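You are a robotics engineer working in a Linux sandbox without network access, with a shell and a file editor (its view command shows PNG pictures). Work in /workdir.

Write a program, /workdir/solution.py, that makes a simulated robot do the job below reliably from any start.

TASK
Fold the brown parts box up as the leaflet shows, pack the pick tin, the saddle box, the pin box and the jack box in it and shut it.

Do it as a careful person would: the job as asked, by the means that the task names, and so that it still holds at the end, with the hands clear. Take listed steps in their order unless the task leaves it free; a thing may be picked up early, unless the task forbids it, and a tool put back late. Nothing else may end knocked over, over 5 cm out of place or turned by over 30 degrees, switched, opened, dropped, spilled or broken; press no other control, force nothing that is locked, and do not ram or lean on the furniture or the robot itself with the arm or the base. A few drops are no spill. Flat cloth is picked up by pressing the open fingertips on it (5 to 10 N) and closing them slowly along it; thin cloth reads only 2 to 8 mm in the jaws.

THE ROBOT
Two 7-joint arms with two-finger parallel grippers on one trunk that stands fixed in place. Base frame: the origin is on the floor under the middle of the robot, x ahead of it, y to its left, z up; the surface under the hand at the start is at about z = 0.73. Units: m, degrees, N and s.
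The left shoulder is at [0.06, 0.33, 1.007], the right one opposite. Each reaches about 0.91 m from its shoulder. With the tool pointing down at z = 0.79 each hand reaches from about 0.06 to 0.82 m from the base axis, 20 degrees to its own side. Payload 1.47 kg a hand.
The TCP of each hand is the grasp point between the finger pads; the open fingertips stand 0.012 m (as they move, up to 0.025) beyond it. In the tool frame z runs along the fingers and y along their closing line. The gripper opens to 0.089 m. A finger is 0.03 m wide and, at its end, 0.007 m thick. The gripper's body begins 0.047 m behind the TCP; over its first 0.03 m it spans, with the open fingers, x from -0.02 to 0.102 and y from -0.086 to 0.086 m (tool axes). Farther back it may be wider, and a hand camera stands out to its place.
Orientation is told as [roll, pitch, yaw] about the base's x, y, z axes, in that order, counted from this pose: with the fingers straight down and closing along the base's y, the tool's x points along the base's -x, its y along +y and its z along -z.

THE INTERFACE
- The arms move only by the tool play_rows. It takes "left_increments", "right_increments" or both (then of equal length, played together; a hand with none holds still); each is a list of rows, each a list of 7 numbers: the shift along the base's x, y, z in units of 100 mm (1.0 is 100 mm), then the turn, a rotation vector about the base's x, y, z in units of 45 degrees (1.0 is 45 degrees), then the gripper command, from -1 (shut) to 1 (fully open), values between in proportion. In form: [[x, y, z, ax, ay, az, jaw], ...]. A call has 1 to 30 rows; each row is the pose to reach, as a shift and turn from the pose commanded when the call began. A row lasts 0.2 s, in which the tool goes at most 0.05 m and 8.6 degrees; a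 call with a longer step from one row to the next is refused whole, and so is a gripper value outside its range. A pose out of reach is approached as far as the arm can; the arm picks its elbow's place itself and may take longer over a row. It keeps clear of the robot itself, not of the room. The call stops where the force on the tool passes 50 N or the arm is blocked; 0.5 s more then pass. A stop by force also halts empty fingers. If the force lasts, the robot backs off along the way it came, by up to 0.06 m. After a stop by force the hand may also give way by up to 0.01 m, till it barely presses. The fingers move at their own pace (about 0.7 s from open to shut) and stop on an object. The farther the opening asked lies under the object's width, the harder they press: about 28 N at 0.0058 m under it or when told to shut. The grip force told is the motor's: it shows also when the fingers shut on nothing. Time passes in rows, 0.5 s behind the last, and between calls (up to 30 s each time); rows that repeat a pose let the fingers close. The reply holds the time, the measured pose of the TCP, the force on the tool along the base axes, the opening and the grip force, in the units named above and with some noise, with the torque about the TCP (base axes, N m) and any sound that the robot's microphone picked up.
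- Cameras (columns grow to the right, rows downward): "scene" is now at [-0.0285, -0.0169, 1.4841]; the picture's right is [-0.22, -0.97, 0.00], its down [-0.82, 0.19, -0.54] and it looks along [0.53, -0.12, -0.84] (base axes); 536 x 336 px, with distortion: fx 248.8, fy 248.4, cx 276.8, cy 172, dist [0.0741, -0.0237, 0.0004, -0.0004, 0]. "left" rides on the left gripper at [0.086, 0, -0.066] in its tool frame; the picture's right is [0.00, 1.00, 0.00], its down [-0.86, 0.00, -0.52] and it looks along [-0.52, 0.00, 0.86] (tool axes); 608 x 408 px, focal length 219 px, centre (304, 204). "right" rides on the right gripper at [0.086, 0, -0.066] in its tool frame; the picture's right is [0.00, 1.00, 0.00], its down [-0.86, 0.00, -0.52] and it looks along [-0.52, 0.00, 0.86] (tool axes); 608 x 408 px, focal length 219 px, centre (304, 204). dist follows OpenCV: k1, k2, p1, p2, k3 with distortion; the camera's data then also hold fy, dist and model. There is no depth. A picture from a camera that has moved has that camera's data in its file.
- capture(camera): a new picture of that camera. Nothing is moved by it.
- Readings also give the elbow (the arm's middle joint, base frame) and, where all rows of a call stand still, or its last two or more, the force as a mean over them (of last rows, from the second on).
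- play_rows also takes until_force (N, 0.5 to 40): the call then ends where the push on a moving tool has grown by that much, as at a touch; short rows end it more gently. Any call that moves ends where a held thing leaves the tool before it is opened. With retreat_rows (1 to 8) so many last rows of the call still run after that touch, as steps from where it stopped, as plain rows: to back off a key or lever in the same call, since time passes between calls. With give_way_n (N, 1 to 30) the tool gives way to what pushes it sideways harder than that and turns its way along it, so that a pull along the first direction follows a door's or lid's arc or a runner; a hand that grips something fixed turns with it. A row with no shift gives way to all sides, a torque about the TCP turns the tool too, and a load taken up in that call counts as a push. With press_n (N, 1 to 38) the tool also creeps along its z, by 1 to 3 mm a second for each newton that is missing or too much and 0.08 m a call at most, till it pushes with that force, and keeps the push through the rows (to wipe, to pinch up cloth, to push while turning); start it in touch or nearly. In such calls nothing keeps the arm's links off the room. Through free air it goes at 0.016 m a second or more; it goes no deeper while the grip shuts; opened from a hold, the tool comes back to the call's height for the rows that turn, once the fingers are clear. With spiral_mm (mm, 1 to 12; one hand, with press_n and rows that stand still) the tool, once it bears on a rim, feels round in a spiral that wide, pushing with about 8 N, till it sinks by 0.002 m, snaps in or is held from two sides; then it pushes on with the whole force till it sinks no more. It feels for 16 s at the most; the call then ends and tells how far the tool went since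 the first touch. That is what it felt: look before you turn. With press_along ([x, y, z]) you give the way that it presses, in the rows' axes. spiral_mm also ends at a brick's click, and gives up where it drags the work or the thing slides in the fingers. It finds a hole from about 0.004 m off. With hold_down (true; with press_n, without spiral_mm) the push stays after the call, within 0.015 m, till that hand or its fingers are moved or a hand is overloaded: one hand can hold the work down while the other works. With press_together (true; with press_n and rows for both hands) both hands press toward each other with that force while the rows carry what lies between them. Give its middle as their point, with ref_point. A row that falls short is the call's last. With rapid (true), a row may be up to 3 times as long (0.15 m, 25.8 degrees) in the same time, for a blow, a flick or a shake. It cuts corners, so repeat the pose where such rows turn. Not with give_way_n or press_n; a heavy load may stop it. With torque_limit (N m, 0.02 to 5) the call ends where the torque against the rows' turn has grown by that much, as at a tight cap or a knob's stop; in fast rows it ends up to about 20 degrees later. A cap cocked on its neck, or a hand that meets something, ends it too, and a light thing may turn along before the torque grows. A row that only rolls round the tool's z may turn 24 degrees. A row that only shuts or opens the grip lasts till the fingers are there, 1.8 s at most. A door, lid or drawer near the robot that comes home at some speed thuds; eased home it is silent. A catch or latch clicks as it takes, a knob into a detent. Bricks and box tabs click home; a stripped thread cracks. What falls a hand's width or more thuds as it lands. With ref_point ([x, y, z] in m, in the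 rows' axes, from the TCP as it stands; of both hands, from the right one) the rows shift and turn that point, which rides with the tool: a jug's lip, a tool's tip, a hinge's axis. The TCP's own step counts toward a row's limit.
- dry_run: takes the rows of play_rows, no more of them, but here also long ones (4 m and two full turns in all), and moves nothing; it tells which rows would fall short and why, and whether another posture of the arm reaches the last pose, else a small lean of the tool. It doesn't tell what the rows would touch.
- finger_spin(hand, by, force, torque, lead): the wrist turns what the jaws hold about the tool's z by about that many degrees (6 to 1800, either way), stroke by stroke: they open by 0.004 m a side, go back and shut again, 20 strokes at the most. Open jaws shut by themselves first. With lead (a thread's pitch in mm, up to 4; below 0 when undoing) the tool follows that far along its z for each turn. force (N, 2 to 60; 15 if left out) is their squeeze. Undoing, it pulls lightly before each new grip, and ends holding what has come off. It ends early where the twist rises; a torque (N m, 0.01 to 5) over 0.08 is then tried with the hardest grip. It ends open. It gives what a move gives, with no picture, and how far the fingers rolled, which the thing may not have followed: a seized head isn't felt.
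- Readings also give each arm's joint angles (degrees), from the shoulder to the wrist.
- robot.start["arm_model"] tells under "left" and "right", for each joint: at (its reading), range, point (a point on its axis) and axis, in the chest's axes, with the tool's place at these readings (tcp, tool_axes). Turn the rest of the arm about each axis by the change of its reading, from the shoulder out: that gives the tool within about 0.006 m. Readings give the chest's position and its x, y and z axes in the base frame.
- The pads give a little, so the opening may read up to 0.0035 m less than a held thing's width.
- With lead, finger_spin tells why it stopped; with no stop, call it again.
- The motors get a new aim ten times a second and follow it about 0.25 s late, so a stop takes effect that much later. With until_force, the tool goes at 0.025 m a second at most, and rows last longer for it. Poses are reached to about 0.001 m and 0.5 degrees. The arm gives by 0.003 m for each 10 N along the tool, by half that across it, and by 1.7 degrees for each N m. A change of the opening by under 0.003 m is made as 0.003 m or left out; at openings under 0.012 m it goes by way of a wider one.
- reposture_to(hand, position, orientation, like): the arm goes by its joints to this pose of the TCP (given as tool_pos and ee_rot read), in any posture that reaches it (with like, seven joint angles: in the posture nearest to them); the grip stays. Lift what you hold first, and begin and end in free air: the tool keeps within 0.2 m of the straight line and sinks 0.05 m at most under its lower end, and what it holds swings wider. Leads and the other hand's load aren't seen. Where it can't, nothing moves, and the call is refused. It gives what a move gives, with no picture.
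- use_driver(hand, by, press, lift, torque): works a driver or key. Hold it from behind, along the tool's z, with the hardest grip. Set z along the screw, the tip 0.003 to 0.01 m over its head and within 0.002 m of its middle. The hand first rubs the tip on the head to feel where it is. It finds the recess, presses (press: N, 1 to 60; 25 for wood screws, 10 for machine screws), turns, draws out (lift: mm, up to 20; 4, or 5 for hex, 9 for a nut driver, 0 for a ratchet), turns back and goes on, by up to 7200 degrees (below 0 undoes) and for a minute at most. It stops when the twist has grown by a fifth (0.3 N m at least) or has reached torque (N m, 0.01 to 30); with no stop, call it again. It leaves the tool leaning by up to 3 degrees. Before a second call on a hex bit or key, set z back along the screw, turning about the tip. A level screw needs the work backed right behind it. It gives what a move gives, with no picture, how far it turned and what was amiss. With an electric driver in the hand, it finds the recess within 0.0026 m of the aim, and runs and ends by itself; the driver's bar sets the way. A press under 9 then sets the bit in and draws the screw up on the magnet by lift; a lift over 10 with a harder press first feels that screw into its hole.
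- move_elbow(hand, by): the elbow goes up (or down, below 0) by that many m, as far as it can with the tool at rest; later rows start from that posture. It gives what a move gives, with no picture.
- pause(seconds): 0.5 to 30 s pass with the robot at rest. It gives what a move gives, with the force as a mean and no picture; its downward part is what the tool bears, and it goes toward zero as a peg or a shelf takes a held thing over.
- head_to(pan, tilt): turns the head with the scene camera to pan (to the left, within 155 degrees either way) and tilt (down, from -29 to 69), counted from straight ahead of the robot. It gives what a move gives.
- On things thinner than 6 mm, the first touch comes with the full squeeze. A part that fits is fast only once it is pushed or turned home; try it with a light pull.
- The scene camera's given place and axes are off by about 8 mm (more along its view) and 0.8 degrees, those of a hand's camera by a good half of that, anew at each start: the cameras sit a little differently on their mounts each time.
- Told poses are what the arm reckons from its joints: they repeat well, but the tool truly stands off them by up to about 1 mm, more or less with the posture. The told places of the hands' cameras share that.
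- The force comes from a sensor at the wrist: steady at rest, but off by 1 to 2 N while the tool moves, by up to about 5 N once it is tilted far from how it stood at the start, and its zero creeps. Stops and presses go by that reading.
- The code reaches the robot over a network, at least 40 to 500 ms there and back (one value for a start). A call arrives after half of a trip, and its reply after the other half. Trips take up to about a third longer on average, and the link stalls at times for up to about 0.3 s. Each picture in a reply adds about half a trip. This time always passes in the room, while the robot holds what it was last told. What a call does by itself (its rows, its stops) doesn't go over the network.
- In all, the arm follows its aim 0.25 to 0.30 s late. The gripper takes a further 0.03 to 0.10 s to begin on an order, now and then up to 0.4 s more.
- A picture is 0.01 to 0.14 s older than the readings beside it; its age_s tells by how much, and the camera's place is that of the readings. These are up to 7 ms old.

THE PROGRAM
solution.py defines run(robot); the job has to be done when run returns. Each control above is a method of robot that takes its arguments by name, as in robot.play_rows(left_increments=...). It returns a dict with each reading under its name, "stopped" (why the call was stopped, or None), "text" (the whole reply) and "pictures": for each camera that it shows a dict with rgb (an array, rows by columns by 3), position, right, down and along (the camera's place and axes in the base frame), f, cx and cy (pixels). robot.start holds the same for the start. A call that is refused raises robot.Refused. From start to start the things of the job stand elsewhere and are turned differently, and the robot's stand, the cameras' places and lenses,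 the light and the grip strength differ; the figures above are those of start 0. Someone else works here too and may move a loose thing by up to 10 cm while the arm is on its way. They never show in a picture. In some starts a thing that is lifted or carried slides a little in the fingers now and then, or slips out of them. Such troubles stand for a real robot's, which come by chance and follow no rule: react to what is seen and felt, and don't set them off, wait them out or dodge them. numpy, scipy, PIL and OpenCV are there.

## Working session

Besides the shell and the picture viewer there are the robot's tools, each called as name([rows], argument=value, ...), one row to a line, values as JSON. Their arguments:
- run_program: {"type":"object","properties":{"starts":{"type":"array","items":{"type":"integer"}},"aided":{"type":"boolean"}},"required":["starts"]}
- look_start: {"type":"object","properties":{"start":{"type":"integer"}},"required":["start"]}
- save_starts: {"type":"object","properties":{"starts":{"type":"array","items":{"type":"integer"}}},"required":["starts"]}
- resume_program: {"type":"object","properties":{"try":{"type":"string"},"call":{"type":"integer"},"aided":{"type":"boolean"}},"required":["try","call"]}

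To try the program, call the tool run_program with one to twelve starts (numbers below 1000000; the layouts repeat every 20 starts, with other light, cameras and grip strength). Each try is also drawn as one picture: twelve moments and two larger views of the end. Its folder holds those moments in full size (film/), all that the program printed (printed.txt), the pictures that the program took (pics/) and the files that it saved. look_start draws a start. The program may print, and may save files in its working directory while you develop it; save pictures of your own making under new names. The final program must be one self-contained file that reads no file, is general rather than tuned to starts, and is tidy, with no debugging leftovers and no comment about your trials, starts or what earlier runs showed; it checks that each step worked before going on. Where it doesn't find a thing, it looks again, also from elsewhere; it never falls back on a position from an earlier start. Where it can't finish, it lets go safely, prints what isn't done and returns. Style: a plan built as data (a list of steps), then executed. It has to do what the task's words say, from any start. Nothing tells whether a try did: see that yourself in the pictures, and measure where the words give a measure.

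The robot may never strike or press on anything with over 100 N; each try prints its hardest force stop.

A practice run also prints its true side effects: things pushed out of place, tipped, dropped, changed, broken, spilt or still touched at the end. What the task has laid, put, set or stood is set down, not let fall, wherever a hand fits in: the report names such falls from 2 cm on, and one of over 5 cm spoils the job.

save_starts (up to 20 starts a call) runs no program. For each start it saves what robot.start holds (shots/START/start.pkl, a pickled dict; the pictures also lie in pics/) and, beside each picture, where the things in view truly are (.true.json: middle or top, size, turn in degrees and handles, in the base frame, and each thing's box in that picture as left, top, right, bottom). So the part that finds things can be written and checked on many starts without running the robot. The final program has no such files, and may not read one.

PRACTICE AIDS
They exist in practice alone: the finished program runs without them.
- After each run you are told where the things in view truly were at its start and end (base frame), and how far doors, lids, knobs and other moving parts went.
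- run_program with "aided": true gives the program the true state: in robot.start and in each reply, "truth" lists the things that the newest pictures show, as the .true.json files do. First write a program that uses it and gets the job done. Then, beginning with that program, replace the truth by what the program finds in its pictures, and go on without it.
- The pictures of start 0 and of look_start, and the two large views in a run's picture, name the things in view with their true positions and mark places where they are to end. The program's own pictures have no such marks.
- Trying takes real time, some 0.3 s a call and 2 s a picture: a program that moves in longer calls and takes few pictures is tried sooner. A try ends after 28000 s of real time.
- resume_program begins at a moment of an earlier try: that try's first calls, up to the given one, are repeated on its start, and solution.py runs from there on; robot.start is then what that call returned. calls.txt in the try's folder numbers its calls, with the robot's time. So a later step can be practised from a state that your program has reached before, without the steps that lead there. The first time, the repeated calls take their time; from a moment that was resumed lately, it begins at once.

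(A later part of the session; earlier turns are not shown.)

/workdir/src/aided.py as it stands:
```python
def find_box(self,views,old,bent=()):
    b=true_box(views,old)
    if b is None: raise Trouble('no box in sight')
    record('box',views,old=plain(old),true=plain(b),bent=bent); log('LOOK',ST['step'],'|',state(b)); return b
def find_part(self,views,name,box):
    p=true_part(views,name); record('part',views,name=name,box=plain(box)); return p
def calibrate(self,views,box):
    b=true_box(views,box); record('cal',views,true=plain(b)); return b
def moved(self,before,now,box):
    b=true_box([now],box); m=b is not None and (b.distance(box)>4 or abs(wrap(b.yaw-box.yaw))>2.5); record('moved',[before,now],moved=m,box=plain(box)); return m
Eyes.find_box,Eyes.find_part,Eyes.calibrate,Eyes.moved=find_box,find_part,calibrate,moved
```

run_program(starts=[1], aided=true)

```text
start 1: the program ran to its end; ended at 560 s after 286 calls; force stops 1, the hardest at 58 N; side effects: none; picture: runs/059_start1/film.png
truly, at the start (base frame, m): brown parts box middle [0.481, 0.037, 0.732], turned -60.0 degrees; pick tin middle [0.571, -0.25, 0.738], turned -93.0 degrees; brown parts box inside top [0.483, 0.038, 0.733], turned -60.0 degrees; saddle box middle [0.619, -0.321, 0.738], turned -168.0 degrees; pin box middle [0.548, -0.131, 0.738], turned 57.0 degrees; jack box middle [0.715, -0.15, 0.739], turned 170.0 degrees; brown parts box left side middle [0.425, 0.133, 0.732], turned to -0.0 degrees (shut 90.0, open 0.0); brown parts box left back ear middle [0.506, 0.18, 0.732], turned to -0.0 degrees (shut 90.0, open 0.0); thumb nut middle [0.608, -0.622, 0.896], turned -90.0 degrees; brown parts box left front ear middle [0.343, 0.085, 0.732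], turned to -0.0 degrees (shut 90.0, open 0.0); brown parts box back wall middle [0.562, 0.084, 0.732], turned to -0.1 degrees (shut 90.0, open 0.0); brown parts box front wall middle [0.4, -0.01, 0.732], turned to -0.0 degrees (shut 90.0, open 0.0); thumb nut middle [0.664, -0.622, 0.896], turned -90.0 degrees; brown parts box wall top middle [0.376, -0.025, 0.732], turned to 0.0 degrees (shut 90.0, open 0.0); brown parts box left lid wing middle [0.59, 0.217, 0.731], turned to 0.0 degrees (shut 90.0, open 0.0); brown parts box inner wall middle [0.353, -0.038, 0.732], turned to 0.0 degrees (shut 90.0, open 0.0)
truly, at the end (base frame, m): brown parts box middle [0.439, 0.075, 0.731], turned -1.0 degrees; pick tin middle [0.471, -0.344, 0.738], turned -90.0 degrees; brown parts box inside top [0.439, 0.077, 0.733], turned -1.0 degrees; saddle box middle [0.619, -0.321, 0.738], turned -168.0 degrees; pin box middle [0.381, -0.346, 0.738], turned 90.0 degrees; jack box middle [0.381, -0.435, 0.739], turned 180.0 degrees; brown parts box inner wall middle [0.438, -0.004, 0.785], turned to 74.1 degrees (shut 90.0, open 0.0); brown parts box wall top middle [0.437, -0.026, 0.773], turned to 32.8 degrees (shut 90.0, open 0.0); brown parts box lid flap middle [0.442, 0.342, 0.732], turned to -0.0 degrees (shut 90.0, open 0.0); brown parts box right front ear middle [0.496, 0.006, 0.757], turned to 85.0 degrees (shut 90.0, open 0.0); folded teal t-shirt middle [0.633, 0.483, 0.761], turned -89.0 degrees; brown parts box front wall middle [0.438, -0.01, 0.75], turned to 50.1 degrees (shut 90.0, open 0.0); brown parts box right lid wing middle [0.541, 0.259, 0.732], turned to 0.3 degrees (shut 90.0, open 0.0); brown parts box lid middle [0.441, 0.258, 0.732], turned to -0.0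 degrees (shut 90.0, open 0.0); slide stand middle [0.393, 0.5, 0.759], turned -90.0 degrees; folded teal t-shirt middle [0.636, 0.487, 0.74], turned -91.0 degrees
truly, parts that move: brown parts box left side turns from 90 (shut) to 0 (open) degrees: -0 at the start, -0 to 148.9 on the way, 87.3 at the end; brown parts box left back ear turns from 90 (shut) to 0 (open) degrees: -0 at the start, -30.2 to 137.8 on the way, 76.6 at the end; brown parts box left front ear turns from 90 (shut) to 0 (open) degrees: -0 at the start, -29.6 to 136.5 on the way, 84.9 at the end; brown parts box back wall turns from 90 (shut) to 0 (open) degrees: -0.1 at the start, -0.1 to 1.2 on the way, 0 at the end; brown parts box front wall turns from 90 (shut) to 0 (open) degrees: -0 at the start, -0 to 94.1 on the way, 50.1 at the end; brown parts box wall top turns from 90 (shut) to 0 (open) degrees: 0 at the start, 0 to 59.2 on the way, 32.8 at the end; brown parts box left lid wing turns from 90 (shut) to 0 (open) degrees: 0 at the start, 0 to 0.2 on the way, 0.2 at the end; brown parts box inner wall turns from 90 (shut) to 0 (open) degrees: 0 at the start, -1.6 to 129 on the way, 74.1 at the end
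set the pin box aside: the pin box is not in the fingers
fold the front wall up: stopped in row 22 (right hand): the force on the tool passed its limit at 58 N (the readings are from after the stop); the commanded pose is now the measured one
Not done: roll the inner wall into its slots; fold the back wall up; bring the flap to the left hand; fold the lid's flap; turn the wings to the hands; fold the left lid wing; fold the right lid wing; set the tray down; bring the tray to the parts; pack the saddle box; pack the pin box; pack the pick tin; pack the jack box; shut the lid
sim 560 calls 286
```

```bash
cd /workdir && cat mk.sh && wc -l src/*.py && cat src/head.py src/motion.py
```

```text
#!/bin/bash
# mk.sh aided|log|final [STOP] [RESUME run] [RESUME step]
cd /workdir; cat src/head.py src/motion.py src/vision.py src/job.py > solution.py
if [ "$1" != final ]; then cat src/log.py >> solution.py; echo "STOP=${2:-None}; RESUME=$([ -n "$3" ] && echo "('$3',$4)" || echo None)" >> solution.py; fi
if [ "$1" = aided ]; then cat src/aided.py >> solution.py; fi
if [ "$1" != final ] && [ -f exp.py ]; then cat exp.py >> solution.py; fi
python3 -m py_compile solution.py
   11 src/aided.py
   31 src/head.py
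  573 src/job.py
   74 src/log.py
  276 src/motion.py
   97 src/vision.py
 1062 total
"""Folds the parts box as its leaflet shows, packs the four parts and shuts the lid.

The job is the list PLAN at the end of this file. Each step has a test, made on what the cameras and the
fingers report, and is repeated until that test holds. Points in the base frame are in m; points in a Frame
or at a Hinge are in mm; angles are in degrees.
"""
import re
from collections import namedtuple

import cv2
import numpy as np
from scipy.spatial.transform import Rotation as Rot

MM = 1e-3
TABLE = 0.73
LEFT, RIGHT = "left", "right"
HANDS = (LEFT, RIGHT)
SIGN = {LEFT: 1, RIGHT: -1}
OTHER = {LEFT: RIGHT, RIGHT: LEFT}
UP = np.array([0.0, 0.0, 1.0])
DOWN = np.diag([-1.0, 1.0, -1.0])
FULL = 0.0889

# Length, width and height of each part, and its place in the box.
PARTS = {"saddle box": (58, 34, 17), "pin box": (52, 36, 16), "pick tin": (56, 38, 16), "jack box": (54, 40, 18)}
SLOTS = {"saddle box": (-36, 28), "pin box": (38, 28), "pick tin": (37, -22), "jack box": (-38, -22)}


class Trouble(Exception):
    """Something did not go as planned; the step is begun again after a new look."""


# ---------------------------------------------------------------- geometry

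def rot(axis, angle):
    return Rot.from_euler(axis, angle, degrees=True).as_matrix()


def unit(angle):
    return np.array([np.cos(np.radians(angle)), np.sin(np.radians(angle))])


def bearing(vector):
    return np.degrees(np.arctan2(vector[1], vector[0]))


def wrap(angle, period=360):
    return (angle + period / 2) % period - period / 2


def tool(yaw, lean=0, toward=0):
    """Axes of a tool that points down, is turned by yaw and leans its body toward a bearing."""
    return rot("z", toward) @ rot("y", lean) @ rot("z", yaw - toward) @ DOWN


def tip_length(gap):
    """How far the fingers' ends stand beyond the TCP at this opening."""
    return np.sqrt(0.055 ** 2 - (0.03547 - (FULL - gap) / 2) ** 2) - 0.03004


class Pose:
    """A hand's pose: the point between the fingers' ends, the tool's axes and the opening."""

    def __init__(self, tip, axes, gap):
        self.tip, self.axes, self.gap = np.array(tip, float), np.array(axes, float), float(gap)

    @property
    def tcp(self):
        return self.tip - self.axes[:, 2] * tip_length(self.gap)

    def shifted(self, by):
        return Pose(self.tip + by, self.axes, self.gap)

    def backed(self, mm):
        return self.shifted(-mm * MM * self.axes[:, 2])

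    def opened(self, mm):
        return Pose(self.tip, self.axes, min(mm * MM, FULL))

    def swung(self, point, axis, angle):
        turn = Rot.from_rotvec(np.radians(angle) * np.asarray(axis)).as_matrix()
        return Pose(point + turn @ (self.tip - point), turn @ self.axes, self.gap)

    def toward(self, other, part):
        turn = Rot.from_rotvec(part * Rot.from_matrix(other.axes @ self.axes.T).as_rotvec()).as_matrix()
        return Pose(self.tip + part * (other.tip - self.tip), turn @ self.axes, self.gap + part * (other.gap - self.gap))


class Frame:
    """A place and a turn on the table."""

    def __init__(self, x, y, yaw):
        self.origin, self.yaw, self.axes = np.array([x, y, TABLE]), yaw, rot("z", yaw)

    def point(self, x, y, z=0):
        return self.origin + self.axes @ np.array([x, y, z]) * MM

    def local(self, point):
        return (point - self.origin) @ self.axes / MM

    def pose(self, x, y, z, axes, gap=0):
        return Pose(self.point(x, y, z), self.axes @ axes, min(gap * MM, FULL))

    def distance(self, other):
        return np.linalg.norm(self.origin - other.origin) / MM


class Hinge:
    """A crease as one hand works on it: d runs outward from the crease, z up from the table.

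    The fingers close across the crease, and the hand leans outward.
    """

    def __init__(self, frame, at, outward, hand):
        self.origin, self.hand = frame.point(*at), hand
        self.out = frame.axes @ np.r_[unit(outward), 0]

    def centred(self, d, z, lean, gap=0):
        """The pose with the middle between the fingers' ends at (d, z)."""
        cos, sin = unit(lean)
        along, across = -(sin * self.out + cos * UP), SIGN[self.hand] * (sin * UP - cos * self.out)
        return Pose(self.origin + (d * self.out + z * UP) * MM, np.c_[np.cross(across, along), across, along], gap * MM)

    def pose(self, d, z, lean, gap):
        """The pose with the outer finger's end at (d, z)."""
        cos, sin = unit(lean)
        return self.centred(d - cos * gap / 2, z + sin * gap / 2, lean, gap)

    def spanning(self, inner, outer):
        """The pose with the two fingers' ends at these points."""
        span = np.subtract(inner, outer)
        return self.pose(*outer, 180 - bearing(span) % 360, np.hypot(*span))

    def under(self, angle, radius, lean, gap=24):
        """The outer finger bears the panel, raised to this angle, from below."""
        return self.pose(*(radius * unit(angle) + 1.5 * unit(angle - 90) + (0, 1.5)), lean, gap)

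    def astride(self, angle, gap, radius=22):
        """The fingers lie along both faces of the panel, raised to this angle."""
        return self.centred(*(radius * unit(angle) + (0, 1.5)), 90 - angle, gap)

    def outer_finger(self, pose):
        """(d, z) of the outer finger's end in this pose."""
        end = (pose.tip - SIGN[self.hand] * pose.axes[:, 1] * pose.gap / 2 - self.origin) / MM
        return np.array([end @ self.out, end[2]])


# ---------------------------------------------------------------- the arms

class Chain:
    """One arm's kinematics, in the base frame."""

    def __init__(self, model, chest, chest_axes):
        self.zero, self.limits = np.radians(model["at"]), np.radians(model["range"])
        self.points = chest + np.array(model["point"]) @ chest_axes
        self.spin = np.array(model["axis"]) @ chest_axes
        self.spin /= np.linalg.norm(self.spin, axis=1)[:, None]
        self.tcp = chest + np.array(model["tcp"]) @ chest_axes
        self.axes = Rot.from_matrix((np.array(model["tool_axes"]) @ chest_axes).T).as_matrix()
        self.shoulder = self.points[0]

    def forward(self, q):
        turns = Rot.from_rotvec(self.spin * (q - self.zero)[:, None]).as_matrix()
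        r, t, points, spins = np.eye(3), np.zeros(3), [], []
        for turn, point, spin in zip(turns, self.points, self.spin):
            points.append(r @ point + t)
            spins.append(r @ spin)
            r, t = r @ turn, t + r @ (point - turn @ point)
        return r @ self.tcp + t, r @ self.axes, np.array(points), np.array(spins)

    def solve(self, pose, q, rest):
        """Joint angles near q that reach the pose, drawn toward the rest posture; None if there are none."""
        weight = np.array([0.3, 0.3, 1.0, 0.0, 0.3, 0.1, 0.02])
        for step in range(60):
            tcp, axes, points, spins = self.forward(q)
            error = np.r_[pose.tcp - tcp, 0.3 * Rot.from_matrix(pose.axes @ axes.T).as_rotvec()]
            if step > 20 and np.linalg.norm(error) < 5e-4:
                return q
            jacobian = np.vstack([np.cross(spins, tcp - points).T, 0.3 * spins.T])
            inverse = jacobian.T @ np.linalg.inv(jacobian @ jacobian.T + 1e-4 * np.eye(6))
            change = inverse @ error + (step < 20) * 0.5 * (np.eye(7) - inverse @ jacobian) @ (weight * (rest - q))
            change *= min(1.0, 0.4 / (np.abs(change).max() + 1e-9))
            q = np.clip(q + change, self.limits[:, 0] + 0.1, self.limits[:, 1] - 0.1)
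        return None

    def posture(self, pose):
        """Joint angles with the elbow up, the forearm unrolled and the last joint near its middle, or None."""
        wrist = pose.tcp - 0.25 * pose.axes[:, 2] - self.shoulder
        rest = np.radians([bearing(wrist) * self.spin[0, 2], 15, 0, 115, 0, 60, 0])
        found = [self.solve(pose, np.r_[rest[:6], roll], rest) for roll in (0, 2, -2)]
        found = [q for q in found if q is not None]
        weight = np.array([0.3, 0.3, 1, 0, 0.5, 0.1, 0.1])
        return np.degrees(min(found, key=lambda q: weight @ (q - rest) ** 2)) if found else None

    def reaches(self, pose):
        """Whether the pose is reached with the elbow still bent and room left in the last joint."""
        q = self.posture(pose)
        return q is not None and q[3] > 50 and abs(q[6]) < 155


class Arms:
    """Moves the hands through poses and keeps track of what they were last told."""

    def __init__(self, robot):
        self.robot, self.last, self.clicks = robot, robot.start, 0
        chest, chest_axes = np.array(self.last["chest position"]), np.array(self.last["chest axes"])
        self.chain = {h: Chain(self.last["arm_model"][h], chest, chest_axes) for h in HANDS}
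        self.aim = {h: self.measured(h) for h in HANDS}

    def measured(self, hand, gap=None):
        axes = Rot.from_euler("xyz", self.last[hand + "_ee_rot"], degrees=True).as_matrix() @ DOWN
        gap = np.clip(self.last[hand + "_opening"], 0, FULL) if gap is None else gap
        return Pose(np.array(self.last[hand + "_tool_pos"]) + axes[:, 2] * tip_length(gap), axes, gap)

    def force(self, hand):
        return np.array(self.last[hand + "_ft_force"])

    def opening(self, hand):
        return self.last[hand + "_opening"] / MM

    def note(self, reply):
        self.last = reply
        self.clicks += str(reply.get("heard", "")).count("click")

    def pause(self, seconds):
        self.note(self.robot.pause(seconds=seconds))

    def settle(self, *hands):
        """Takes the measured poses as the aims, as the robot does after a stop."""
        for hand in hands:
            self.aim[hand] = self.measured(hand, self.aim[hand].gap)

    def rows(self, hand, poses):
        base = self.aim[hand]
        return [np.r_[(p.tcp - base.tcp) * 10, Rot.from_matrix(p.axes @ base.axes.T).as_rotvec(degrees=True) / 45,
                      np.clip(2 * p.gap / FULL - 1, -1, 1)].tolist() for p in poses]

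    def play(self, poses, carrying=False, **options):
        """Plays one pose a row. Card that slides off a fingertip is no loss unless the hand is carrying it."""
        while len(next(iter(poses.values()))):
            part, poses = {h: p[:30] for h, p in poses.items()}, {h: p[30:] for h, p in poses.items()}
            self.note(self.robot.play_rows(**{h + "_increments": self.rows(h, p) for h, p in part.items()}, **options))
            self.aim.update({h: p[-1] for h, p in part.items()})
            why = self.last["stopped"] or next((key for key in self.last if "out of reach" in key), None)
            if why or options:
                self.settle(*(HANDS if self.last["stopped"] else part))
            if why and (carrying or options or "left the tool" not in why):
                raise Trouble(why)
            if why:
                row = int(re.search(r"row (\d+)", why).group(1))
                rest = {h: p[min(row, len(p) - 1):] + poses[h] for h, p in part.items()}
                lead = self.between({h: [self.aim[h], p[0]] for h, p in rest.items()}, 0.1, 30)
                poses = {h: lead[h] + p[1:] for h, p in rest.items()}

    @staticmethod
    def between(ways, speed, turn):
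        """Rows along the hands' waypoints, within a speed (m/s) and a rate of turn (degrees/s)."""
        poses = {h: [] for h in ways}
        for i in range(len(next(iter(ways.values()))) - 1):
            seconds = max(max(np.linalg.norm(b.tcp - a.tcp) / speed, np.linalg.norm(b.tip - a.tip) / speed,
                              np.degrees(Rot.from_matrix(b.axes @ a.axes.T).magnitude()) / turn, abs(b.gap - a.gap) / 0.1)
                          for a, b in (w[i:i + 2] for w in ways.values()))
            count = int(np.ceil(seconds / 0.2 - 1e-6))
            for h, w in ways.items():
                poses[h] += [w[i].toward(w[i + 1], (k + 1) / count) for k in range(count)]
        return {h: p or [ways[h][-1]] for h, p in poses.items()}

    def move(self, ways, speed=0.2, turn=40, wait=0, rest=0, **options):
        """Moves each hand through its pose or list of poses, with still rows before (wait) and after (rest)."""
        ways = {h: w if isinstance(w, list) else [w] for h, w in ways.items()}
        poses = self.between({h: [self.aim[h]] + w for h, w in ways.items()}, speed, turn)
        self.play({h: [self.aim[h]] * wait + p + [p[-1]] * rest for h, p in poses.items()}, **options)

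    @staticmethod
    def turn_of(hand, axes):
        """The tool's turn about the vertical, counted within the range that this arm's wrist has."""
        _, _, z, w = Rot.from_matrix(axes @ DOWN).as_quat()
        middle = 130 * SIGN[hand]
        return middle + wrap(np.degrees(2 * np.arctan2(z, w)) - middle)

    def way(self, hand, pose, height):
        """Waypoints up to a height (mm), across with the wrist turning the way that it can, and down to the pose."""
        high = [Pose([*p.tip[:2], max(p.tip[2], TABLE + height * MM)], p.axes, p.gap) for p in (self.aim[hand], pose)]
        turns = [self.turn_of(hand, p.axes) for p in high]
        leans = [Pose(p.tip, p.axes @ DOWN @ rot("z", -t), p.gap) for p, t in zip(high, turns)]
        way = []
        for part in np.linspace(0, 1, 5):
            p = leans[0].toward(leans[1], part)
            way.append(Pose(p.tip, p.axes @ rot("z", np.interp(part, (0, 1), turns)) @ DOWN, p.gap))
        return way + [high[1].toward(pose, 0.85), pose]

    def go(self, poses, height=100, **options):
        self.move({h: self.way(h, p, height) for h, p in poses.items()}, speed=0.22, turn=42, **options)

    def straighten(self, hand, pose):
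        """Brings the arm by its joints to the pose, in its usual posture, unless it stands so already."""
        like = self.chain[hand].posture(pose)
        if like is None or np.abs(like - self.last[hand + "_joint angles"]).max() < 12:
            return
        tcp = Pose(pose.tip, pose.axes, self.aim[hand].gap).tcp
        angles = Rot.from_matrix(pose.axes @ DOWN).as_euler("xyz", degrees=True)
        try:
            self.note(self.robot.reposture_to(hand=hand, position=tcp.tolist(), orientation=angles.tolist(), like=like.tolist()))
        except self.robot.Refused:
            return
        self.settle(hand)
```

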